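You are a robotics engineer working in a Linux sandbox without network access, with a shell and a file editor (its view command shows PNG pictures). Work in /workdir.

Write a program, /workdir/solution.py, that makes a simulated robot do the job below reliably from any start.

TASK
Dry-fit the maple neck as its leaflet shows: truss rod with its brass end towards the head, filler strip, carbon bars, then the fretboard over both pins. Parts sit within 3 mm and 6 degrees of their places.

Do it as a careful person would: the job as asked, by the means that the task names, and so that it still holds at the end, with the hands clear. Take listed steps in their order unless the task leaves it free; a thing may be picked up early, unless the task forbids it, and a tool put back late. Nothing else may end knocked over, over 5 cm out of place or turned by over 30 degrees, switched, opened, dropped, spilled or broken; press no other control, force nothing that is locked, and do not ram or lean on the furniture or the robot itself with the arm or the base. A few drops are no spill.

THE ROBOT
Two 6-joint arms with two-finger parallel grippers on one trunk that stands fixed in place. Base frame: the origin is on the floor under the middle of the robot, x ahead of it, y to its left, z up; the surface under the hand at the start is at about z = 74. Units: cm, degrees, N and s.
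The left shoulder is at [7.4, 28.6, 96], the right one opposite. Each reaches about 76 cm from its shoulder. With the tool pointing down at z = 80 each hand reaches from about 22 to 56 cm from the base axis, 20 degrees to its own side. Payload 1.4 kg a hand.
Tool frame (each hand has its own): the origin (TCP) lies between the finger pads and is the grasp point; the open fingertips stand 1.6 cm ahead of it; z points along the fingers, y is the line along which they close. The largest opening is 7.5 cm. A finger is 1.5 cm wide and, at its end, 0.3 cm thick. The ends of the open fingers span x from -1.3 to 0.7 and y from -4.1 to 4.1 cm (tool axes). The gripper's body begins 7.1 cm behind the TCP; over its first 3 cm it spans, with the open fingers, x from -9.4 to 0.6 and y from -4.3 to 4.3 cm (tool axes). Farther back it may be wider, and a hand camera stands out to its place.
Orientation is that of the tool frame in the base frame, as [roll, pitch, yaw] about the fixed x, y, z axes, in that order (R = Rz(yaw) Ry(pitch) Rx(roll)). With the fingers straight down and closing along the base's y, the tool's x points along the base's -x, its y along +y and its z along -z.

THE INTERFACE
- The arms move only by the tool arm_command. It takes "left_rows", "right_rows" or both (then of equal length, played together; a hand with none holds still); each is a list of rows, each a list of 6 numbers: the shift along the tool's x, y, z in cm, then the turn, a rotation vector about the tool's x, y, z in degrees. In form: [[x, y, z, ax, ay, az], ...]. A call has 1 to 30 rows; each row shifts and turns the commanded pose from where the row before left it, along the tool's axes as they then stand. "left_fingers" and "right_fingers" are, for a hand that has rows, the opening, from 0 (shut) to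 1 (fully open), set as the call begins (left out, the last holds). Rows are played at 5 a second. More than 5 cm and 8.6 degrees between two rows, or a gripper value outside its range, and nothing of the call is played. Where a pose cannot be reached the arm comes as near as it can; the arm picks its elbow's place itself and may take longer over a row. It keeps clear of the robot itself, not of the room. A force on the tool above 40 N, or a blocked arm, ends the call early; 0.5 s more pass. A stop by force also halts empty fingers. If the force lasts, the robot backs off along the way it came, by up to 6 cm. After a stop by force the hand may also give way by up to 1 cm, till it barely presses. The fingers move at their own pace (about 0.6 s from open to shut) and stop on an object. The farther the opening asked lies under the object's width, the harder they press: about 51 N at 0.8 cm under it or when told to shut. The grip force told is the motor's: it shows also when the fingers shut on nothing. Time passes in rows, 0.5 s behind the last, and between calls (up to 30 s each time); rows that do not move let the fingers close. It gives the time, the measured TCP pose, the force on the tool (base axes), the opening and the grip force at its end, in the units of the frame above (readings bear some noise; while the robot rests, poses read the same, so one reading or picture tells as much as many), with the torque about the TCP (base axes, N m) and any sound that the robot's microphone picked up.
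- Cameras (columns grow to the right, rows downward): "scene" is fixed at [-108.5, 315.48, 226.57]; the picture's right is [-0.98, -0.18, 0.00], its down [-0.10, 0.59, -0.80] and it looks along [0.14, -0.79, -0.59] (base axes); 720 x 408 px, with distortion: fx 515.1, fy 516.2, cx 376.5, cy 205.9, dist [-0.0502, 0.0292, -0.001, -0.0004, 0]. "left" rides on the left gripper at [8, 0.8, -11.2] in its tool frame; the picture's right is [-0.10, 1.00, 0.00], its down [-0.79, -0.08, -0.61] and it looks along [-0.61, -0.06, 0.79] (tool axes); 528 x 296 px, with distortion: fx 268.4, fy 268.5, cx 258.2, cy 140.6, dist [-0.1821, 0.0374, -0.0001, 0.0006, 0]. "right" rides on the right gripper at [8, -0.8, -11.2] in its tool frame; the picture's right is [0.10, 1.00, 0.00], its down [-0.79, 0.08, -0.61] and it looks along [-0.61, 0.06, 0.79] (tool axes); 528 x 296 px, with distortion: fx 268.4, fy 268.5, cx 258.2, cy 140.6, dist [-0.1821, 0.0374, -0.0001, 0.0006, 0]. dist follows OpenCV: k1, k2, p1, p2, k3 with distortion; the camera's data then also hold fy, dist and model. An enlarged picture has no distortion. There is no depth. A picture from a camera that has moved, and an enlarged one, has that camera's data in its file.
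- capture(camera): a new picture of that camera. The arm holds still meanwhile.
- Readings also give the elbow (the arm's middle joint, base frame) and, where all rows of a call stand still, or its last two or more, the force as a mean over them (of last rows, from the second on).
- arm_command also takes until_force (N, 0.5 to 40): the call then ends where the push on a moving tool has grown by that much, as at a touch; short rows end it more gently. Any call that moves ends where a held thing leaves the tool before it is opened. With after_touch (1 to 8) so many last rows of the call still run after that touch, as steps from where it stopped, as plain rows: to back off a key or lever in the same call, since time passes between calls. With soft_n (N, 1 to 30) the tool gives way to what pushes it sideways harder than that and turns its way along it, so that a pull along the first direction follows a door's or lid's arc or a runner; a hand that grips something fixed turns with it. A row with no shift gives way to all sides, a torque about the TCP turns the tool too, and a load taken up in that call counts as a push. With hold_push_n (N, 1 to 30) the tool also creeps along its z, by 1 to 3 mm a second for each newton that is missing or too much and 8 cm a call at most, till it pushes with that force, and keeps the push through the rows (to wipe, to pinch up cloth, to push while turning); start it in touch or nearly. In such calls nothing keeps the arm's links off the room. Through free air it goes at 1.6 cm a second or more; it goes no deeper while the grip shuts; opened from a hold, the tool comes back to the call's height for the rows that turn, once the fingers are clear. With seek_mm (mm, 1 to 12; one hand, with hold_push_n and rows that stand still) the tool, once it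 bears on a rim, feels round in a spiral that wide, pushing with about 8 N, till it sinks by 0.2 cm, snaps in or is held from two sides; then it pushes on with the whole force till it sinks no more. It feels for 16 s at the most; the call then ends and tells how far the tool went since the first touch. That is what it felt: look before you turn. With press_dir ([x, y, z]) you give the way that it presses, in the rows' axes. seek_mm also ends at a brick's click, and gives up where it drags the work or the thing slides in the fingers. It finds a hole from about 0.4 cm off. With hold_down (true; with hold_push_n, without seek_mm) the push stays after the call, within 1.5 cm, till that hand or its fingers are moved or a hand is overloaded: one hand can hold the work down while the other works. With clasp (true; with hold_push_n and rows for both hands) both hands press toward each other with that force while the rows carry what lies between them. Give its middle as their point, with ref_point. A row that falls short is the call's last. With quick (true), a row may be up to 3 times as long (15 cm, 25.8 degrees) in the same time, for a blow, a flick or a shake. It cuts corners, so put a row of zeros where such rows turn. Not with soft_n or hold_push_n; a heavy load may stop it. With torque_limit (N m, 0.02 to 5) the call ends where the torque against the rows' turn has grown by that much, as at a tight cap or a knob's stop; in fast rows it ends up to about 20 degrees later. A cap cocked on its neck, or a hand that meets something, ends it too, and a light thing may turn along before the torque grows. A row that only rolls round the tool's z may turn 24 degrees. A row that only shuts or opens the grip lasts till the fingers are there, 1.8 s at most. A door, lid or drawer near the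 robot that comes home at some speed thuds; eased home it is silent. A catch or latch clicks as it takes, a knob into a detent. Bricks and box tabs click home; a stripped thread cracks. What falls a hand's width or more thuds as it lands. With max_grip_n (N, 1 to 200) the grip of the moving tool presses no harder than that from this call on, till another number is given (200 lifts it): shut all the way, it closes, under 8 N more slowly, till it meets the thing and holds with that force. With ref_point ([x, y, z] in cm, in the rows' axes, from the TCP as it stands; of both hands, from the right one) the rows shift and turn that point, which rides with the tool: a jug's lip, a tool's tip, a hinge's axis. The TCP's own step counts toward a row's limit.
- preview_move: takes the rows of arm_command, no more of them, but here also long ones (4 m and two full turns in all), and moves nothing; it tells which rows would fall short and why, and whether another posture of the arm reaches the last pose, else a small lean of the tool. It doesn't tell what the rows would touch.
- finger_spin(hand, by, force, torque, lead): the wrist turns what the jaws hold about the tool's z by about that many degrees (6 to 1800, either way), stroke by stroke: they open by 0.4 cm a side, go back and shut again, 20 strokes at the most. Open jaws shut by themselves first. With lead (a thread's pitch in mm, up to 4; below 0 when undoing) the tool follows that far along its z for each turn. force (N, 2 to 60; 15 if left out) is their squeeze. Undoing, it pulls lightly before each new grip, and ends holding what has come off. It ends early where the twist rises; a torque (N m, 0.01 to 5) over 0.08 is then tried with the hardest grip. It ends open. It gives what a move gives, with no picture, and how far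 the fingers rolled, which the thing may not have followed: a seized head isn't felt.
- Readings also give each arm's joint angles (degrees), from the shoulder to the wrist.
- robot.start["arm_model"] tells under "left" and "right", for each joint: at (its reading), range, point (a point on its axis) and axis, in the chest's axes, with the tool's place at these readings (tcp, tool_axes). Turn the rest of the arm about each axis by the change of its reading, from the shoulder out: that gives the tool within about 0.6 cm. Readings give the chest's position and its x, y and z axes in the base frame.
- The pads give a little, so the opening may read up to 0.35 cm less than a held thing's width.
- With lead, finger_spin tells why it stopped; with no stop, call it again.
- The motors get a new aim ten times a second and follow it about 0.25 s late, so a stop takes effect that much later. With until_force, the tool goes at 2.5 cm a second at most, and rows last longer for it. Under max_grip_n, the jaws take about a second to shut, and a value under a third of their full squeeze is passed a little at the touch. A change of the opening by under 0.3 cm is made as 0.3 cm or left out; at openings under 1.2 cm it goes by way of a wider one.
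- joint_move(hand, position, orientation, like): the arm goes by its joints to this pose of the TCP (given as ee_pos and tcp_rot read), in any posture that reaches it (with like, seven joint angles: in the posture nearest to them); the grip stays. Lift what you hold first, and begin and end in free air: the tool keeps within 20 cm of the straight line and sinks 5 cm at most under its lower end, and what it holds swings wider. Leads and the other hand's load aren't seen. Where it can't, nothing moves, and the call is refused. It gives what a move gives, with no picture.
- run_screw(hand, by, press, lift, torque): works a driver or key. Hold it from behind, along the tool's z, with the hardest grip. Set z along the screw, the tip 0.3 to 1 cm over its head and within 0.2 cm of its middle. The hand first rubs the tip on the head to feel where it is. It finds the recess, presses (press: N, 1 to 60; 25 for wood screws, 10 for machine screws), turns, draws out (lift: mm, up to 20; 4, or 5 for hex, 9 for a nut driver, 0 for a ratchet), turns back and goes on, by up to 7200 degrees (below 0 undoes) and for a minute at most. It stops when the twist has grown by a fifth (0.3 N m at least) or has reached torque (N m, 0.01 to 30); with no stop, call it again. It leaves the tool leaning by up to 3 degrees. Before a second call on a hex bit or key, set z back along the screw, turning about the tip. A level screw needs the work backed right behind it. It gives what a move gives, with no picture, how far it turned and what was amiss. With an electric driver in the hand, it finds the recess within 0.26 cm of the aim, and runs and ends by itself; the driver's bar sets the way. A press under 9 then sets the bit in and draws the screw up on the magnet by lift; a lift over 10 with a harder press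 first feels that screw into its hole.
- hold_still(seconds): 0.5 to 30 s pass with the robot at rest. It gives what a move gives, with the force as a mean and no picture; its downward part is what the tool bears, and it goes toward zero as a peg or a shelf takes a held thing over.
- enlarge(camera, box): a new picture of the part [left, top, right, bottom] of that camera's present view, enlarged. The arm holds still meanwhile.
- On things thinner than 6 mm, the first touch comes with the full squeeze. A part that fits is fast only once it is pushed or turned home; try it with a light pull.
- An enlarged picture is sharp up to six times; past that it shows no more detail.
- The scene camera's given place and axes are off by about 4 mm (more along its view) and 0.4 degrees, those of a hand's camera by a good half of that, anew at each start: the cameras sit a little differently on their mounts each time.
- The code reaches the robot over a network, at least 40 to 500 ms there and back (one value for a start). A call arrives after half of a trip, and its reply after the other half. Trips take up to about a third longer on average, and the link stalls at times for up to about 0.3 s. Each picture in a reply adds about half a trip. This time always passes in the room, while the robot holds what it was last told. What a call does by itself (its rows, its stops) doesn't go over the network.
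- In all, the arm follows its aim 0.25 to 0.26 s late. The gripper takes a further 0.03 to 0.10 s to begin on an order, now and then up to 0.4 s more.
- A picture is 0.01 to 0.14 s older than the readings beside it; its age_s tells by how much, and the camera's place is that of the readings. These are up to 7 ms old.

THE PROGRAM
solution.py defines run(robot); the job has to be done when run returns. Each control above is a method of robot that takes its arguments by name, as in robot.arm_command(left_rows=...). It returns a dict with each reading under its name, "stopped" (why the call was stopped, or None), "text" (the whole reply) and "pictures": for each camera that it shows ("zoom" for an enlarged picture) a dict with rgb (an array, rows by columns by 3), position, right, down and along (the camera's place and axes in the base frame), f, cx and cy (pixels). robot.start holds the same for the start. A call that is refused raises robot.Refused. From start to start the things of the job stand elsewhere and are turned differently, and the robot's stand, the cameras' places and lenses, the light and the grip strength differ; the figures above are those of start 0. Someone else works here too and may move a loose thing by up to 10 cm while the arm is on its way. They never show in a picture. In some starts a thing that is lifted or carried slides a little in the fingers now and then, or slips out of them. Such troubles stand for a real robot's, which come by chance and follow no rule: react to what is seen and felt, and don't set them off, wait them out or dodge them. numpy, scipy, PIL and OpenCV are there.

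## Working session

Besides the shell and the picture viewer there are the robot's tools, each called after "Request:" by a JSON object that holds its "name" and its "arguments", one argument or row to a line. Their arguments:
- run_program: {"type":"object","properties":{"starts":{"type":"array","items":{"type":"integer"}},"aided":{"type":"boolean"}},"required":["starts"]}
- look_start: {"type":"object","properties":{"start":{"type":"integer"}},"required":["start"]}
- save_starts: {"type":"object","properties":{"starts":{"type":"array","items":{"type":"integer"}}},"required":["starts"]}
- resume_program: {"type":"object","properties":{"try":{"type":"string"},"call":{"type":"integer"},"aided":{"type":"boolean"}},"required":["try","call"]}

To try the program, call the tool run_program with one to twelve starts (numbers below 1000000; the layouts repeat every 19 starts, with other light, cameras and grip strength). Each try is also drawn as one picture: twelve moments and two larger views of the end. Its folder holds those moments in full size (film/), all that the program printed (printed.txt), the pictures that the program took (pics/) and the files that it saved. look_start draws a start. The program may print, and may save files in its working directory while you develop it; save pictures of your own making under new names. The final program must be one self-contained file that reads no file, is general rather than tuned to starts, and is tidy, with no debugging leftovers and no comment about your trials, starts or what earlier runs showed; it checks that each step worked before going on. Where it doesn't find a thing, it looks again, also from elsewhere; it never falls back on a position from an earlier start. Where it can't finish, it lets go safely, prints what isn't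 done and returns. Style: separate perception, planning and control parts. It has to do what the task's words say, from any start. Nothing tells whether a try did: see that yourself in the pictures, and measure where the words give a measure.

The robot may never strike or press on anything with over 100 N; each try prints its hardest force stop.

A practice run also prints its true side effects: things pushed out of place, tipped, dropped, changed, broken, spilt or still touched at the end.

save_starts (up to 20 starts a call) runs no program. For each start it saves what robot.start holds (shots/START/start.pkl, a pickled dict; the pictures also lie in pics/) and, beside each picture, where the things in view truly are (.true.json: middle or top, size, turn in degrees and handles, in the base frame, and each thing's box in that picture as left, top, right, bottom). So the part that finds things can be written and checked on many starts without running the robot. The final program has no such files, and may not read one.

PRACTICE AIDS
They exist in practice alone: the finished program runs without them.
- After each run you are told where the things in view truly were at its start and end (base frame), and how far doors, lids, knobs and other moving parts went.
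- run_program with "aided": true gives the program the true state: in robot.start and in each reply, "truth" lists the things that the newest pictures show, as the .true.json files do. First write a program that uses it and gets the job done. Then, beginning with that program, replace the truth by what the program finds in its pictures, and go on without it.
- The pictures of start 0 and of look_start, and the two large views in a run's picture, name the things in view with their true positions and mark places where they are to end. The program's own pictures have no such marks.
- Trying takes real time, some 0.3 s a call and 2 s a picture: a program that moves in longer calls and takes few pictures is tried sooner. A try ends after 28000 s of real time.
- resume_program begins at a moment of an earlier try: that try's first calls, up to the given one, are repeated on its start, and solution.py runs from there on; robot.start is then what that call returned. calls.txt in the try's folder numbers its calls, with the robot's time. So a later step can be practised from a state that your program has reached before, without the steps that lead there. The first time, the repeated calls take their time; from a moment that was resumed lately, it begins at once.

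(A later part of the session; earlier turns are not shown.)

```bash
cd /workdir && cat dev/c5*.py dev/c6*.py
```

```text
# ======================================================================================
# Perception 3: finding the things in a view from above, made from the pictures
# ======================================================================================

class TopView:
    """Log colours of the table as seen from above, for things at a given height. Rows go along y, columns along x."""

    CELL = 0.23
    CORNER = np.array([5.0, -72.0])
    SHAPE = (628, 348)

    def __init__(self, height):
        rows, columns = np.indices(self.SHAPE)
        self.points = np.dstack([self.CORNER + self.CELL * np.dstack([columns, rows]), np.full(self.SHAPE, height)])
        self.colour = np.zeros((*self.SHAPE, 3), np.float32)
        self.detail = np.zeros(self.SHAPE, np.float32)

    def add(self, picture, camera, hidden):
        """Each place keeps the colour of the picture that shows it in most detail."""
        points = apply(inverse(camera), self.points)
        pixels = picture.project(points)
        coarse = points[2::4, 2::4]
        covered = hidden(coarse.reshape(-1, 3)).reshape(coarse.shape[:2])
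        covered = cv2.resize(covered.astype(np.float32), self.SHAPE[::-1]) > 0
        detail = picture.focal[0] * (camera[2, 3] - self.points[0, 0, 2]) / (points ** 2).sum(axis=2)
        detail *= picture.contains(pixels, 1) & ~covered & (detail > 2.6)
        colour = np.log(picture.colours(pixels) + 10)
        green = (detail > 0) & (colour[..., 1] > colour[..., 0] - 0.02) & (colour @ [0.5, -1, 0.5] < -0.1)
        if green.sum() > 500:
            colour -= np.median(colour[green], axis=0)  # relative to the table, so that the light's tint drops out
            better = detail > self.detail
            self.colour[better], self.detail[better] = colour[better], detail[better]

    def colours_at(self, pose, points):
        cells = np.rint((apply(pose, points)[:, 1::-1] - self.CORNER[::-1]) / self.CELL).astype(int)
        return self.colour[tuple(np.clip(cells, 0, np.subtract(self.SHAPE, 1)).T)]

    def sweep(self, pattern, length, count):
        """The best places for a long straight thing, as (score, pose); pattern rates its cross-section from 0 to 1."""
        seen = (self.detail > 0).astype(np.float32)
        if not seen.any():
            return []
        centre, radius = cv2.minEnclosingCircle(cv2.convexHull(cv2.findNonZero(seen)))
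        size, cells = 2 * int(radius) + 41, int(length / self.CELL) | 1
        found = []
        for angle in rad(np.arange(0, 180, 1.5)):
            turn = rotation(angle * Z_AXIS)[:2, :2]
            warp = np.c_[turn, centre - turn @ [size // 2, size // 2]]
            values, known = (cv2.warpAffine(layer, warp, (size, size), flags=cv2.INTER_LINEAR | cv2.WARP_INVERSE_MAP)
                             for layer in (self.colour, seen))
            rating = np.clip(pattern(*cv2.split(cv2.blur(values, (5, 1)))), 0, 1)
            rating = (cv2.dilate(rating, np.ones((3, 1))) - 0.4) * (cv2.erode(known, np.ones((7, 5))) > 0.99)
            inner, outer = (cv2.boxFilter(rating, -1, (n, 1), normalize=False) for n in (cells, cells + 16))
            score = cv2.blur((2 * inner - outer) / (0.6 * cells), (3, 3))
            for _ in range(count):
                _, top, _, (column, row) = cv2.minMaxLoc(score)
                score[max(row - 7, 0):row + 8] = -1
                place = self.CORNER + self.CELL * warp @ [column, row, 1]
                found.append((top, frame((*place, self.points[0, 0, 2]), angle * Z_AXIS)))
        best = []
        for score, pose in sorted(found, key=lambda item: -item[0]):
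            if score > 0.15 and len(best) < count and not any(overlap(pose, other, length) for _, other in best):
                best.append((score, pose))
        return best


def overlap(pose, other, length):
    """Whether two long things would lie along one another."""
    points = apply(inverse(other) @ pose, np.linspace(-0.5, 0.5, 21)[:, None] * length * X_AXIS)
    return ((np.abs(points[:, 1]) < 1.1) & (np.abs(points[:, 0]) < length / 2)).mean() > 0.3


def reversed_pose(pose):
    return pose @ frame(turn=np.pi * Z_AXIS)


def aside(layer, cells):
    return np.roll(layer, cells, axis=0)


def ridge(layer, cells=5):
    return layer - np.maximum(aside(layer, cells), aside(layer, -cells))


def neck_pattern(red, green, blue):
    """Three dark channels between four bright lands."""
    groove = ridge(-(red + green) / 2, 3)
    return np.minimum(groove, np.minimum(aside(groove, 6), aside(groove, -6))) / 0.15


def rod_pattern(red, green, blue):
    return np.minimum(ridge(blue - red), blue - red - 0.15) / 0.25


def filler_pattern(red, green, blue):
    return np.minimum(ridge(red - green), red - green - 0.25) / 0.2


def bar_pattern(red, green, blue):
    """Black, or grey where it mirrors the light, and not the shaded side of something coloured."""
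    colour = cv2.dilate(np.maximum(red - green - 0.5, blue - red - 0.45), np.ones((5, 1)))
    return np.minimum(np.maximum(ridge(-green) / 0.25, ridge(blue - green) / 0.09), -colour / 0.08)


def board_pattern(red, green, blue):
    tint = (red + blue) / 2 - green
    inside = np.minimum(aside(tint, 8), aside(tint, -8))
    return np.minimum(inside - np.maximum(aside(tint, 16), aside(tint, -16)) + 0.04, inside - 0.12) / 0.12


def candidates(view, kind, ahead=X_AXIS):
    """The poses at which a thing of this kind may lie, the likeliest first. It points ahead unless it shows otherwise."""
    pattern, length, count, least = {
        "neck": (neck_pattern, 37.2, 2, 0.15), "rod": (rod_pattern, 38.1, 2, 0.4), "filler": (filler_pattern, 40.6, 3, 0.4),
        "bar": (bar_pattern, 37.0, 6, 0.4), "board": (board_pattern, NECK_LENGTH, 2, 0.35)}[kind]
    poses = [pose if pose[:3, 0] @ ahead > 0 else reversed_pose(pose)
             for score, pose in view.sweep(pattern, length, count) if score > least]
    patch = np.array([(x, y, 0) for x in (-0.3, 0, 0.3) for y in (-0.3, 0, 0.3)])

    def brass(pose):
        return np.sort(view.colours_at(pose, 2 * patch + (NUT_X - SLEEVE_X) * X_AXIS) @ YELLOWER)[-3:].mean()

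    def dots(pose):
        return np.mean([view.colours_at(pose, patch + (*dot, 0))[:, 2].max() for dot in DOTS])

    if kind == "rod":
        poses = [reversed_pose(pose) if brass(reversed_pose(pose)) > brass(pose) + 0.2 else pose for pose in poses]
        return [pose @ frame(-SLEEVE_X * X_AXIS) for pose in poses]
    if kind == "board":
        return [max(pose, reversed_pose(pose), key=dots) for pose in poses]
    return poses


# ======================================================================================
# Planning: postures, routes, viewpoints and grips
# ======================================================================================

OPENING = 1.6   # the fingers come down on a part this much wider than it is
HOOK_GAP = 0.6  # shut fingers that are to pull on an edge come down this far behind it


def other(hand):
    return HANDS[hand == "left"]


def grid(*ranges):
    return [values.ravel() for values in np.meshgrid(*ranges, indexing="ij")]


class Planner:
    def __init__(self, belief, neck):
        self.belief, self.neck = belief, neck

    # ---- postures

    def posture(self, hand, tool):
        """The posture at which the tool truly has this pose; NaN where it is out of reach."""
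        chain = self.belief.arms[hand].chain
        joints = true = chain.inverse(tool)
        for _ in range(2):
            joints = joints + true - self.belief.true_joints(hand, joints)
        usable = (chain.room(joints).min(axis=-1) > 0) & (true[..., 2] > chain.low[2] - rad(5))
        return np.where(usable[..., None], joints, np.nan)

    def strain(self, hand, joints):
        """A cost that rises near the joints' limits and near the trunk; infinite for postures that cannot be used."""
        chain = self.belief.arms[hand].chain
        gap = np.nan_to_num(self.trunk_gap(chain.balls(joints)), nan=-1)
        cost = np.exp(-chain.room(joints) / rad([8, 8, 7, 5, 8, 5])) @ [1, 1, 6, 1, 1, 1] + np.exp(-gap)
        return np.where(gap > -0.5, cost, np.inf)

    def parked(self, hand):
        return self.posture(hand, frame((28, 28 if hand == "left" else -28, 97), pointing_down(0)))

    def out_of_the_way(self, hand, others):
        """Postures high up at the arm's own side, the best first, that leave room for the other arm at any of its."""
        x, y, z, facing, lean = grid((18, 23, 28), (22, 28, 34, 40), (97, 103), rad([-30, 0, 30]), rad([0, 25]))
        joints = self.posture(hand, pose_of(pointing_down(facing, lean), np.c_[x, y if hand == "left" else -y, z]))
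        joints = joints[np.isfinite(self.strain(hand, joints))]
        joints = joints[self.room_gap(self.balls(hand, joints)) > 0]
        cost = self.strain(hand, joints) + 3 * np.exp(-self.arm_gap(hand, joints, others) / 2)
        return joints[np.argsort(cost + np.abs(joints - self.parked(hand)).max(axis=1))]

    def small_step(self, hand, points, shift, tolerance, wrist_only=False):
        """Joint turns that shift a held part's end (x, y, z) and its middle (y, z), given in the neck's axes.

        Each turn errs by a share of itself. The shoulder and the elbow also stick and jump, most when they turn back,
        so they take part only where the other joints alone would do worse. The part's roll is left nearly free.
        """
        arm = self.belief.arms[hand]
        twists, axes = arm.chain.twists(self.belief.true_joints(hand)), self.belief.pose(self.neck)[:3, :3].T
        at_end, at_middle = (axes @ (twists[:3] - skew(point) @ twists[3:]) for point in points)
        rates = np.r_[at_end, at_middle[1:], axes[:1] @ twists[3:]] / np.r_[tolerance, rad(2.5)][:, None]
        wanted, effect = np.r_[np.divide(shift, tolerance), np.zeros(7)], np.linalg.norm(rates, axis=0)
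        options = []
        for sticky in ([(0, 0)] if wrist_only else itertools.product((0, 1), repeat=2)):
            system = np.r_[rates * np.r_[1, sticky, 1, 1, 1], np.diag(0.08 * effect)]
            turns = np.linalg.lstsq(system, wanted, rcond=None)[0]
            jumps = (effect * rad(np.where(turns * arm.side < 0, 0.3, 0.15)))[1:3] * sticky
            options.append((np.sum((system @ turns - wanted) ** 2) + jumps @ jumps, turns))
        return min(options, key=lambda option: option[0])[1]

    # ---- room

    def balls(self, hand, joints=None):
        """Spheres round the arm and what it holds."""
        chain, true = self.belief.arms[hand].chain, self.belief.true_joints(hand, joints)
        balls = [chain.balls(true)]
        for body in self.belief.held(hand):
            centres = apply(chain.forward(true) @ self.belief.local(body), body.axis())
            balls.append(np.concatenate([centres, np.full_like(centres[..., :1], 1 + body.width / 2)], axis=-1))
        return np.concatenate(balls, axis=-2)

    def arm_gap(self, hand, joints, others):
        """The spare room between this arm at each posture and the other arm at any of its.

        It has to be there both truly and by the readings, which the robot's own guard goes by.
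        """
        arms = self.belief.arms
        return np.minimum(clearance(self.balls(hand, joints), self.balls(other(hand), others)) - 0.7,
                          clearance(arms[hand].chain.balls(joints), arms[other(hand)].chain.balls(others)) - 2.7)

    @staticmethod
    def trunk_gap(balls):
        return np.min([solid.distance(balls[..., 8:, :3]) - balls[..., 8:, 3] for solid in TRUNK], axis=(0, -1))

    def outward(self):
        """The sign of the neck's y on the side away from the robot."""
        return -np.sign(inverse(self.belief.pose(self.neck))[1, 3])

    def room_gap(self, balls):
        """How far the spheres stay above the things, and short of the leaflet and of the room beyond the head."""
        if self.neck.anchor is None:
            return (balls[..., 2] - balls[..., 3]).min(axis=-1) - TABLE_Z - 10
        x, y, z = np.moveaxis(apply(inverse(self.belief.pose(self.neck)), balls[..., 6:, :3]), -1, 0)
        return (np.minimum(np.minimum(z - 3.5, 14 - self.outward() * y), 39 - x) - balls[..., 6:, 3]).min(axis=-1)

    def hand_gap(self, tools, opening):
        """How far the fingers and the camera stay from the neck and its jig at these tool poses."""
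        outline = [np.linspace(*solid.corners.reshape(2, 4, 3), 3).reshape(-1, 3) + side * opening / 2 * Y_AXIS
                   for side in FINGERS for solid in FINGERS[side]]
        points = apply(inverse(self.belief.pose(self.neck)) @ tools, np.concatenate([*outline, HAND_CAMERA.corners]))
        return np.min([solid.distance(points).min(axis=-1, initial=np.inf) for solid in self.neck.shape.solids], axis=0)

    def route(self, hand, goal):
        """Postures that lead to the goal clear of the other arm, the trunk and the room; None if there are none."""
        here, chain = self.belief.joints(hand), self.belief.arms[hand].chain
        tools = chain.forward(self.belief.true_joints(hand, np.array([here, goal])))
        ups = list(self.posture(hand, frame((-4, 0, 6)) @ tools))
        ways = [[], ups[:1], ups[1:], ups]
        if self.belief.held(hand):  # a long part turns round high up, in the open
            places = apply(self.belief.pose(self.neck), [(x, self.outward() * y, 16) for y in (-8, -4, -12) for x in (0, -8, 8)])
            ways += [list(self.posture(hand, pose_of(tools[:, :3, :3], place))) for place in places]
        else:
            ways += [[self.parked(hand)], [ups[0], self.parked(hand), ups[1]]]
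        for way in ways:
            way = np.array([here, *way, goal])
            if np.isnan(way).any():
                continue
            joints = np.linspace(way[:-1], way[1:], 14, axis=1).reshape(-1, 6)
            balls, arm_gaps = self.balls(hand, joints), self.arm_gap(hand, joints, self.belief.joints(other(hand)))
            gaps = np.array([self.trunk_gap(balls), self.trunk_gap(chain.balls(joints)), self.room_gap(balls)])
            if (arm_gaps.min() > min(0, arm_gaps[0] - 0.3)
                    and (gaps.min(axis=1) > np.minimum(0, np.minimum(gaps[:, 0], gaps[:, -1]) - 0.7)).all()):
                return list(way[1:])
        return None

    # ---- viewpoints

    def viewpoints(self, hand, targets, bearings, others, distance, elevation):
        """Postures, the best first, whose camera sees the first two targets, and if possible the others.

        They stay in sight at any of the other arm's postures.
        """
        far, high, around, aside, tilt = grid(distance * np.array([1, 1.15, 1.35, 1.6, 1.9]), rad(np.arange(25, 76, 10)),
                                              rad(np.arange(0, 360, 15)), rad([-24, -12, 0, 12, 24]), rad([14, 19, 24]))
        off = np.abs((around[:, None] - bearings + np.pi) % (2 * np.pi) - np.pi).min(axis=1)
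        cost = 2 * (far / distance - 1) + np.abs(high - rad(elevation)) / rad(30) + (off / rad(50)) ** 2 + np.abs(aside)
        eyes = targets[0] + far[:, None] * np.c_[np.cos(high) * np.cos(around), np.cos(high) * np.sin(around), np.sin(high)]
        turns = pointing_down(around + np.pi + aside, np.arctan(np.cos(aside) / np.tan(high)) - tilt)
        mount, lens = self.belief.mount(hand), self.belief.arms[hand].lens
        tools = pose_of(turns, eyes - turns @ mount[:3, 3])
        pixels = lens.project(apply(inverse(tools @ mount), targets))
        past_fingers = pixels[..., 1] < lens.project(apply(inverse(mount), (TIP_X[1], 0, TIP_Z)))[1]
        unseen = ~(lens.contains(pixels, 14) & past_fingers).T
        joints = self.posture(hand, tools)
        cost += self.strain(hand, joints) + np.abs(np.nan_to_num(joints) - self.belief.joints(hand)).max(axis=1) / 8
        cost[unseen[:2].any(axis=0)] = np.inf
        best = np.argsort(cost)[:min(np.isfinite(cost).sum(), 1500)]
        avoid = self.balls(other(hand), others)[..., :21, :]
        sights = [np.linspace(eyes[best], target, 10, axis=1)[:, :-1] for target in targets]
        blocked = np.array([clearance(np.dstack([sight, 0 * sight[..., :1]]), avoid) < -1 for sight in sights])
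        blocked |= unseen[:, best] | [BEAM.blocks(target, eyes[best], 1) for target in targets]
        gap = self.arm_gap(hand, joints[best], others)
        cost = cost[best] + 0.5 * blocked.sum(axis=0) + np.exp(1 - gap)
        good = (self.room_gap(self.balls(hand, joints[best])) > 0) & (gap > 1) & ~blocked[0]
        return joints[best[good]][np.argsort(cost[good])]

    # ---- grips

    @staticmethod
    def grips(part, x, facing, lean, roll, depth):
        """Tool poses in the part's frame, at which the higher fingertip reaches this deep below the part's top."""
        turns = pointing_down(facing, lean, roll)
        tip = turns @ [np.mean(TIP_X), 0, TIP_Z]
        corner = np.abs(turns[:, 2, 0]) * np.ptp(TIP_X) / 2
        tip_z = corner - depth - part.width / 2 * np.abs(np.tan(roll))
        pad = tip - turns[:, :, 2] * ((tip_z + part.depth / 2) / turns[:, 2, 2])[:, None]
        return pose_of(turns, np.c_[x - pad[:, 0], -pad[:, 1], tip_z - tip[:, 2]])

    def choose_grip(self, part, pose):
        """The cost, hand and grip that take the part at this pose with most ease, and can set it on its seat if any can.

        The board may lie beyond the reach of a square grip, so askew ones count too, at a price. They go as deep as
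        the table allows, and serve only to bring it nearer.
        """
        wide = part.kind == "board"
        slants = (np.arange(-6, 7, 2), np.arange(-9, 10, 3), np.arange(-10, 11, 2.5)) if wide else (np.arange(-4, 5, 2), [0], [0])
        facing, lean, shift, yaw, roll = grid((0, np.pi), rad(np.arange(-25, 46, 5)), slants[0], rad(slants[1]), rad(slants[2]))
        askew = (roll != 0) | (yaw != 0)
        room = pose[2, 3] - TABLE_Z - 0.15 - (part.width + 0.7) * np.abs(np.tan(roll))
        depth = np.where(askew, np.minimum(room, 0.9), part.depth)
        grips = self.grips(part, part.balance + shift, facing + yaw, lean, roll, depth)
        price = (lean / rad(35)) ** 2 + np.abs(shift) / (1.5 if wide else 5) + np.where(askew, np.where(room > 0.5, 2, np.inf), 0)
        price += np.abs(yaw) / rad(2.5) + np.abs(roll) / rad(4) + (roll / rad(7)) ** 4 / 3
        seat, best = self.belief.pose(self.neck) @ frame((*part.seat[:2], 1)), (np.inf, None, None)
        for hand in HANDS:
            # An arm that reaches along the neck has the least fine control over a part's place along it.
            along = unit((seat[:3, 3] - self.belief.arms[hand].chain.points[0]) * [1, 1, 0]) @ seat[:3, 0]
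            cost = price + along ** 4 + self.strain(hand, self.posture(hand, pose @ grips))
            chosen = np.argsort(cost)[:min(np.isfinite(cost).sum(), 600)]
            chosen = chosen[self.hand_gap(pose @ grips[chosen], part.width + OPENING) > 0.3][:150]
            if len(chosen):
                joints = self.posture(hand, np.array([raised(seat, -1), raised(seat, 4), raised(pose, 3)]) @ grips[chosen, None])
                cost = cost[chosen] + np.minimum(self.strain(hand, joints), (10, 10, 3)).sum(axis=1) / 2
                cost += 3 * np.exp(np.fmin(rad(35) - joints[:, 0, 2], 0) / rad(12))  # fine steps need a bent elbow
                best = min(best, (cost.min(), hand, grips[chosen[cost.argmin()]]), key=lambda item: item[0])
        return best

    def choose_swing(self, board):
        """Where to pull on the board's far edge, and its pose afterwards, if that makes it easier to take.

        Pulled on one side, it swings about its rest's support on the other, till its end is close to the jig.
        """
        pose = self.belief.pose(board)
        cost, swing = self.choose_grip(board, pose)[0] - 0.5, (None, None)
        if cost < 2.5:
            return swing
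        far = -np.sign(inverse(pose)[1, 3])
        for side in (-1, 1):
            swung = pose @ turned_about(-side * SUPPORT_X * X_AXIS, rotation(np.outer(rad(np.arange(1, 17)), -0.5 * side * far * Z_AXIS)))
            ends = apply(inverse(self.belief.pose(self.neck)) @ swung, [(20 * side, -far * (2.63 - 0.28 * side), 0)])[:, 0]
            for new_pose in swung[np.abs(ends[:, 1]) > JIG_HALF_WIDTH + 0.1][-1:]:
                new_cost = self.choose_grip(board, new_pose)[0]
                if new_cost < cost:
                    cost, swing = new_cost, ((9 * side, far * (2.63 - 0.13 * side)), new_pose)
        return swing

    def choose_hook(self, board, point):
        """The hand, and the pose in the board's frame, at which the shut fingers stand just behind this point of its edge."""
        facing, yaw, lean, roll = grid((0, np.pi), rad(np.arange(-30, 31, 10)), rad(np.arange(-30, 31, 6)), rad(np.arange(-40, 41, 4)))
        turns, far = pointing_down(facing + yaw, lean, roll), np.sign(point[1])
        ends = np.array([FINGERS[side][0].corners.reshape(2, 4, 3) for side in FINGERS])
        outline = np.linspace(ends[:, 0], ends[:, 1], 12).reshape(-1, 3) @ np.swapaxes(turns, 1, 2)
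        height = -0.9 - outline[..., 2].min(axis=1)
        inner = np.where(outline[..., 2] + height[:, None] < 0, far * outline[..., 1], np.inf).min(axis=1)
        hooks = pose_of(turns, np.c_[point[0] - TIP_Z * turns[:, 0, 2], point[1] + far * (HOOK_GAP - inner), height])
        bulk = np.r_[FINGERS[1][-1].corners, FINGERS[-1][-1].corners, GRIPPER_BODY.corners, HAND_CAMERA.corners]
        price = (lean / rad(30)) ** 2 + (roll / rad(22)) ** 2 + (yaw / rad(30)) ** 2
        price[apply(hooks, bulk)[..., 2].min(axis=1) < 1] = np.inf
        costs = np.array([price + self.strain(hand, self.posture(hand, self.belief.pose(board) @ hooks)) for hand in HANDS])
        hand, index = np.unravel_index(costs.argmin(), costs.shape)
        return (HANDS[hand], hooks[index]) if np.isfinite(costs.min()) else (None, None)

    def over(self, hand, tool, height):
        """A posture about this far over a tool pose, drawn in toward the shoulder if the arm would be too straight."""
        inward, shifts = unit((self.belief.arms[hand].chain.points[0] - tool[:3, 3]) * [1, 1, 0]), np.arange(0, 3, 0.1)
        joints = self.posture(hand, pose_of(np.eye(3), height * Z_AXIS + shifts[:, None] * inward) @ tool)
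        return joints[np.argmax(joints[:, 2] > np.where(shifts < 0.15 * height, rad(42), 0))]
```

```bash
cd /workdir && cat dev/c7*.py dev/c8*.py
```

```text
# ======================================================================================
# Control: moving the arms and taking pictures
# ======================================================================================

class Trouble(Exception):
    """A step did not work."""


class Driver:
    LAG = rad([0.26, 0.8, 0.42, 0.4, 0.58, 0.5])      # how far friction keeps each motor behind its command
    RUN_UP = rad([0.7, 1.0, 1.0, -1.0, 0.8, 0.8])     # a joint that always arrives this way always lags alike

    def __init__(self, robot, belief, planner):
        self.robot, self.belief, self.planner = robot, belief, planner
        self.command = {hand: belief.arms[hand].motors for hand in HANDS}
        self.goal = dict(self.command)
        self.droop = {hand: np.zeros(6) for hand in HANDS}  # what is added to the goal to get there
        self.bias = {hand: np.zeros(6) for hand in HANDS}   # how far the last precise move ended from its goal

    # ---- rows

    def play(self, hand, commands, **options):
        """Sends one row for each of these commanded postures."""
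        for first in range(0, len(commands), 30):
            postures = np.array([self.command[hand], *commands[first:first + 30]])
            poses = self.belief.arms[hand].chain.forward(postures)
            steps = inverse(poses[:-1]) @ poses[1:]
            rows = np.c_[steps[:, :3, 3], np.degrees(turn_of(steps))].tolist()
            reply = self.robot.arm_command(**{hand + "_rows": rows}, **options)
            self.belief.read(reply)
            self.command[hand] = postures[-1]
            if reply["stopped"] or "out of reach" in reply["text"]:
                self.rebase(hand, reply)
                raise Trouble(f"the {hand} arm did not finish a move: {reply['stopped'] or 'out of reach'}")
        return reply

    def rebase(self, hand, reply):
        """After a move that was cut short, the command is set to where the arm is."""
        arm = self.belief.arms[hand]
        self.command[hand] = self.goal[hand] = arm.motors
        self.droop[hand], self.bias[hand], arm.side = np.zeros((3, 6))
        self.belief.shake(hand, 0, 2)
        try:
            self.belief.read(self.robot.joint_move(hand=hand, position=reply[hand + "_ee_pos"],
                                                   orientation=reply[hand + "_tcp_rot"], like=reply[hand + "_joint angles"]))
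        except self.robot.Refused:
            pass

    def follow(self, hand, postures, speed, opening=None, give=1.8):
        """Goes through the postures at about this speed (cm/s), leading each joint by its lag and its slack.

        The tool may end this far (give) from its goal, and a little farther with a load.
        """
        if np.isnan(postures).any():
            raise Trouble(f"the {hand} arm cannot reach far enough")
        arm = self.belief.arms[hand]
        commands = [self.command[hand]]
        for goal in postures:
            way = goal - self.goal[hand]
            arm.side = np.where(np.abs(way) > rad(0.04), np.sign(way), arm.side)
            start, end = commands[-1], goal + self.droop[hand] + (self.LAG + self.belief.state[arm.slack]) * arm.side
            poses = arm.chain.forward(np.linspace(start, end, 9))
            steps = inverse(poses[:-1]) @ poses[1:]
            length = 8 * np.linalg.norm([steps[:, :3, 3], 30 * turn_of(steps)], axis=2).max()
            count = 2 + int(5 * length / speed)
            commands += list(start + np.outer(1 - np.cos(np.pi * np.arange(1, count + 1) / count), end - start) / 2)
            self.goal[hand] = goal
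        options = {} if opening is None else {hand + "_fingers": opening / FULL_GAP}
        reply = self.play(hand, commands[1:] + commands[-1:], **options)
        short = inverse(arm.chain.forward(arm.motors)) @ arm.chain.forward(self.goal[hand])
        if max(np.linalg.norm(short[:3, 3]), 25 * np.linalg.norm(turn_of(short))) > give + bool(self.belief.held(hand)):
            self.rebase(hand, reply)
            raise Trouble(f"the {hand} arm was held back")

    def fingers(self, hand, opening):
        self.play(hand, [self.command[hand]] * 3, **{hand + "_fingers": opening / FULL_GAP})

    # ---- moves

    def travel(self, hand, joints, opening=None):
        """A move through free air; the other arm first gets out of the way if it has to."""
        route = self.planner.route(hand, joints)
        if route is None and not self.belief.held(other(hand)):
            self.make_way(other(hand), np.linspace(self.belief.joints(hand), joints, 6)[2:])
            route = self.planner.route(hand, joints)
        if route is None:
            raise Trouble(f"the {hand} arm has no free way")
        self.follow(hand, route, 14, opening)

    def travel_to_any(self, hand, postures):
        """Goes to the first of these postures to which the way is free, and tells whether there was one."""
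        for joints in postures[:25]:
            route = self.planner.route(hand, joints)
            if route is not None:
                self.follow(hand, route, 14, FULL_GAP)
                return True
        return False

    def make_way(self, hand, others):
        self.travel_to_any(hand, self.planner.out_of_the_way(hand, others))

    def approach(self, hand, joints, opening=None):
        """A precise move through free air, by way of a run-up. What is left of the error is made up the next time."""
        self.follow(hand, [joints - self.RUN_UP, joints], 4, opening)
        error = self.belief.joints(hand) - joints
        made_up = 0.5 * np.clip(error, -rad(1), rad(1))
        self.droop[hand] -= made_up
        self.goal[hand], self.bias[hand] = joints + made_up, error - made_up

    def lift(self, hand, height, opening=None):
        tool = self.belief.tool(hand)
        self.follow(hand, [self.planner.over(hand, tool, height)], 4, opening)

    def lift_part(self, part, height):
        """Lifts a held part; one that lies under the trunk's beam is first drawn out from there."""
        hand, points = part.holder, apply(self.belief.pose(part), part.axis())
        tool, ahead = self.belief.tool(hand), BEAM_FRONT + 2.5 - points[:, 0].min()
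        if ahead > 0 and points[:, 2].min() < BEAM.corners[:, 2].min():
            shifts = [(0, 0, 1.8), (ahead, 0, 2.2), (ahead, 0, height)]
            self.follow(hand, [self.planner.over(hand, frame(shift) @ tool, 0) for shift in shifts], 4)
        else:
            self.lift(hand, height)

    def step_by(self, hand, turns):
        """Goes through small joint turns. The arm may touch things meanwhile.

        The turns count from where each joint is; but one that was held back and is to go on keeps some of its lead.
        """
        stray, last = self.belief.joints(hand) - self.goal[hand] - self.bias[hand], turns[-1]
        pressing = (np.sign(last) == self.belief.arms[hand].side) & (stray * last < 0)
        kept = np.where(np.abs(last) < rad(0.04), stray, pressing * np.clip(stray, -rad(1.2), rad(1.2)))
        self.goal[hand] = self.goal[hand] + stray - kept
        self.follow(hand, self.goal[hand] + np.array(turns), 2.5, give=3)

    def relax(self, hand):
        """Takes the command back to where the arm is, so that it presses on nothing."""
        self.goal[hand] = self.belief.joints(hand) - self.bias[hand]
        self.play(hand, list(np.linspace(self.command[hand], self.goal[hand] + self.droop[hand], 4)[1:]))

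    # ---- pictures

    def capture(self, hand):
        return self.belief.take(hand, self.robot.capture(camera=hand)["pictures"][hand])

    def enlarge(self, hand, points):
        """A picture of the part of the view that holds these points; None if none of them is in view."""
        whole = self.belief.arms[hand].lens
        pixels = whole.project(apply(inverse(self.belief.camera(hand)), points))
        pixels = pixels[whole.contains(pixels)]
        if not len(pixels):
            return None
        low, high = pixels.min(axis=0), pixels.max(axis=0)
        size = whole.size * np.clip(((high - low + 12) / whole.size).max(), 1 / 5, 0.9)
        corner = np.clip((low + high - size) / 2, 0, whole.size - size)
        reply = self.robot.enlarge(camera=hand, box=[int(value) for value in (*corner, *(corner + size))])
        return self.belief.take(hand, reply["pictures"]["zoom"])


# ======================================================================================
# Looking round: where the neck and the parts are
# ======================================================================================

class Scout:
    def __init__(self, belief, planner, driver, neck):
        self.belief, self.planner, self.driver, self.neck = belief, planner, driver, neck
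        self.aligned = set()  # the hands whose cameras have been measured against the neck

    # ---- single pictures

    def look(self, hand, bodies=(), at=None):
        """Takes a picture, enlarged round the points at if given, and fits the neck and these bodies in it."""
        picture = self.driver.capture(hand) if at is None else self.driver.enlarge(hand, at)
        if picture is None:
            return [None] * len(bodies)
        if hand not in self.aligned:
            self.align(self.neck_guesses(hand))
        elif self.belief.observe(hand, self.neck, 0.75) == ABSENT:
            self.belief.shake(hand, 0.5, 3)
            self.belief.observe(hand, self.neck, 0.75)
        return [None if body.fitted else self.belief.observe(hand, body, 0.6) for body in bodies]

    def magnify(self, hand, body, end):
        """What an enlarged picture shows of one end of the body."""
        if self.driver.enlarge(hand, apply(self.belief.pose(body), body.end_patch(end, 8))) is None:
            return None
        return self.belief.observe(hand, body, 0.7)

    def overlook(self, hands, targets, turn=0.0):
        """Brings one of these hands high over the targets, on the robot's side, and takes a picture. Gives that hand."""
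        bearing = heading(self.belief.pose(self.neck)) - self.planner.outward() * np.pi / 2 + turn
        for hand in hands:
            postures = self.planner.viewpoints(hand, targets, [bearing], self.belief.joints(other(hand)), 34, 65)
            if self.driver.travel_to_any(hand, postures):
                self.look(hand)
                return hand
        return None

    # ---- the neck

    def find_neck(self):
        """Finds the neck in pictures from high up, and with it the first measure of each arm's errors."""
        tips = {hand: [self.belief.match(hand, self.belief.arms[hand].tips)] for hand in HANDS}
        unmeasured = self.belief.saved()
        for lean, facing in ((22, 0), (22, 35), (22, -35), (8, 0), (35, 0)):
            for hand, side in (("left", 1), ("right", -1)):
                joints = self.planner.posture(hand, frame((31, 15 * side, 101), pointing_down(rad(facing), rad(lean))))
                self.driver.travel_to_any(hand, [joints])
                self.driver.enlarge(hand, apply(self.belief.tool(hand), self.belief.arms[hand].tips.shape.points))
                tips[hand].append(self.belief.match(hand, self.belief.arms[hand].tips))
                self.driver.capture(hand)
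                tips[hand].append(self.belief.match(hand, self.belief.arms[hand].tips))
            self.align([guess for hand in HANDS for guess in self.neck_guesses(hand)])
            if self.aligned and self.confirms_neck():
                break
            self.belief.restore(unmeasured)
            self.neck.anchor, self.aligned = None, set()
        else:
            raise Trouble("the neck was not found")
        for hand in HANDS:
            best = max(filter(None, tips[hand]), key=lambda samples: samples.weights.sum())
            self.belief.absorb(hand, self.belief.arms[hand].tips, best)

    def neck_guesses(self, hand):
        """Places all over the hand's last picture at which the neck's edges fit."""
        picture, camera, hidden = self.belief.arms[hand].picture, self.belief.camera(hand), self.belief.hider(hand)
        view, guesses = TopView(TABLE_Z + NECK_HEIGHT), []
        view.add(picture, camera, hidden)
        for pose in candidates(view, "neck"):
            for turned, along in itertools.product((pose, reversed_pose(pose)), np.arange(-12, 13, 3)):
                guess = turned @ frame(along * X_AXIS)
                sight = np.r_[0.06 * (inverse(guess) @ camera)[:3, 3], 0, 0, 0]  # its distance is in doubt too
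                doubt = np.diag(np.r_[1.2, 0.15, 0.3, rad([3, 3, 1])] ** 2) + np.outer(sight, sight)
                samples = fit_shape(picture, self.neck.shape, inverse(camera) @ guess, doubt, hidden)[1]
                if samples is not None and samples.quality > 0.86 and samples.end_quality > 0.6:
                    guesses.append((hand, guess, samples))
        return guesses

    def align(self, guesses):
        """Takes in the best guess of each hand that agrees with what is known of the neck."""
        for hand, guess, samples in sorted(guesses, key=lambda item: -item[2].evidence):
            if self.neck.anchor is None:
                self.belief.put(self.neck, guess, (5, 3, 0.03, 0.02, 0.02, 6))
            near = inverse(self.belief.pose(self.neck)) @ guess
            if hand not in self.aligned and near[0, 0] > 0.95 and np.hypot(*near[:2, 3]) < 10:
                self.belief.absorb(hand, self.neck, samples)
                self.aligned.add(hand)

    def confirms_neck(self):
        """Whether both hands' cameras find the neck, and both of its ends hold up in enlarged pictures."""
        def stretch(end):
            return apply(self.belief.pose(self.neck), [(end * x, 0, 0) for x in (17, 24, 5)])

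        left_end = np.sign(self.belief.pose(self.neck)[1, 0])
        for hand, end in zip(HANDS, (left_end, -left_end)):
            for turn in rad([0, 30, -30]):
                if hand not in self.aligned:
                    self.overlook([hand], stretch(end), turn)
        if len(self.aligned) < 2:
            return False
        for hands, end in zip((HANDS, HANDS[::-1]), (left_end, -left_end)):
            if not any(self.magnify(hand, self.neck, end) == WHOLE for hand in hands):
                hand = self.overlook(hands, stretch(end))
                if hand is None or self.magnify(hand, self.neck, end) != WHOLE:
                    return False
        return True

    # ---- the parts

    def find(self, part):
        """Looks for the part, from several places if need be."""
        usual = 11 if part.kind == "board" else -16
        for outward, turn in ((usual, 0), (usual + 6, 25), (usual - 6, -25), (0, 0)):
            if self.identify(self.survey(outward, rad(turn)), part):
                return
        raise Trouble(f"the {part.name} was not found")

    def survey(self, outward, turn):
        """A view from above of the table this far outward of the neck, from two places."""
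        view, neck = TopView(TABLE_Z + REST_HEIGHT + 0.6), self.belief.pose(self.neck)
        y, posted = self.planner.outward() * outward, []
        stretches = [apply(neck, [(x, y, -1.5) for x in xs]) for xs in ((-8, -14, -22, 2), (14, 20, 27, 4))]
        for hands, targets in zip((HANDS, HANDS[::-1]), sorted(stretches, key=lambda points: -points[0, 1])):
            posted.append(self.overlook(hands, targets, turn))
            if posted[-1]:
                view.add(self.belief.arms[posted[-1]].picture, self.belief.camera(posted[-1]), self.belief.hider(posted[-1]))
        for hand in HANDS:
            if hand not in posted:
                self.look(hand)
        return view

    def identify(self, view, part):
        """Takes the best candidate in the view that enlarged pictures of its ends bear out, if any."""
        neck, rated = self.belief.pose(self.neck), []
        taken = [neck @ frame(y * Y_AXIS) for y in (-4.5, -3, -1.5, 0, 1.5, 3, 4.5)]
        taken += [self.belief.pose(body) for body in self.belief.bodies if body is not part and body.anchor is not None]
        doubt = (0.6, 0.3, 0.03, 0.5, 0.05, 1.0)
        for pose in candidates(view, part.kind, neck[:3, 0]):
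            if not any(overlap(pose, pose_taken, part.length) for pose_taken in taken):
                pose[2, 3] = TABLE_Z + REST_HEIGHT + part.height
                self.belief.put(part, pose, doubt)
                matches = [(hand, self.belief.match(hand, part)) for hand in HANDS]
                matches = [(hand, samples) for hand, samples in matches if samples is not None and samples.quality > 0.6]
                if matches:
                    best = max(matches, key=lambda match: match[1].evidence)
                    rated.append((sum(samples.evidence for _, samples in matches), pose, *best))
        say('candidates', [(round(score, 1), pose[:2, 3].round(1)) for score, pose, *_ in rated])
        before = self.belief.saved()
        for _, pose, best_hand, samples in sorted(rated, key=lambda item: -item[0])[:3]:
            self.belief.put(part, pose, doubt)
            self.belief.absorb(best_hand, part, samples)
            ends = [{self.magnify(hand, part, end) for hand in HANDS} - {None, SIDES} for end in (-1, 1)]
            say('ends', ends)
            if any(ends) and all(WHOLE in verdicts for verdicts in ends if verdicts):
                return True
            self.belief.restore(before)
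        part.anchor = None
        return False

    def shows_brass(self, hand, rod, end):
        """Whether the hand's last picture shows brass beyond the steel at this end of the rod."""
        picture = self.belief.arms[hand].picture
        x, z = grid(SLEEVE_X + end * (NUT_X - SLEEVE_X + np.linspace(-0.6, 0.6, 5)), np.linspace(-0.8, -0.1, 8))
        points = np.c_[x, 0 * x, z] + np.array([-2.5, 0, 2.5])[:, None, None] * Y_AXIS
        pixels = picture.project(apply(inverse(self.belief.camera(hand)) @ self.belief.pose(rod), points))
        yellow = np.percentile(np.log(picture.colours(pixels) + 10) @ YELLOWER, 70, axis=1)
        say('brass', end, yellow)
        return yellow[1] > yellow[[0, 2]].min() + 0.3

    def lies_flush(self, hand, strip):
        """Whether the hand's last picture shows both rims of the strip's channel: a strip that stands out hides one."""
        samples = self.belief.match(hand, self.neck)
        if samples is None:
            return True
        aside = samples.shape.points[samples.index, 1] - strip.seat[1]
        rims = [samples.matched(samples.long & (np.abs(side * aside - 0.33) < 0.1)) for side in (-1, 1)]
        say('rims', rims)
        return not any(rim < 0.6 for rim in rims)
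```

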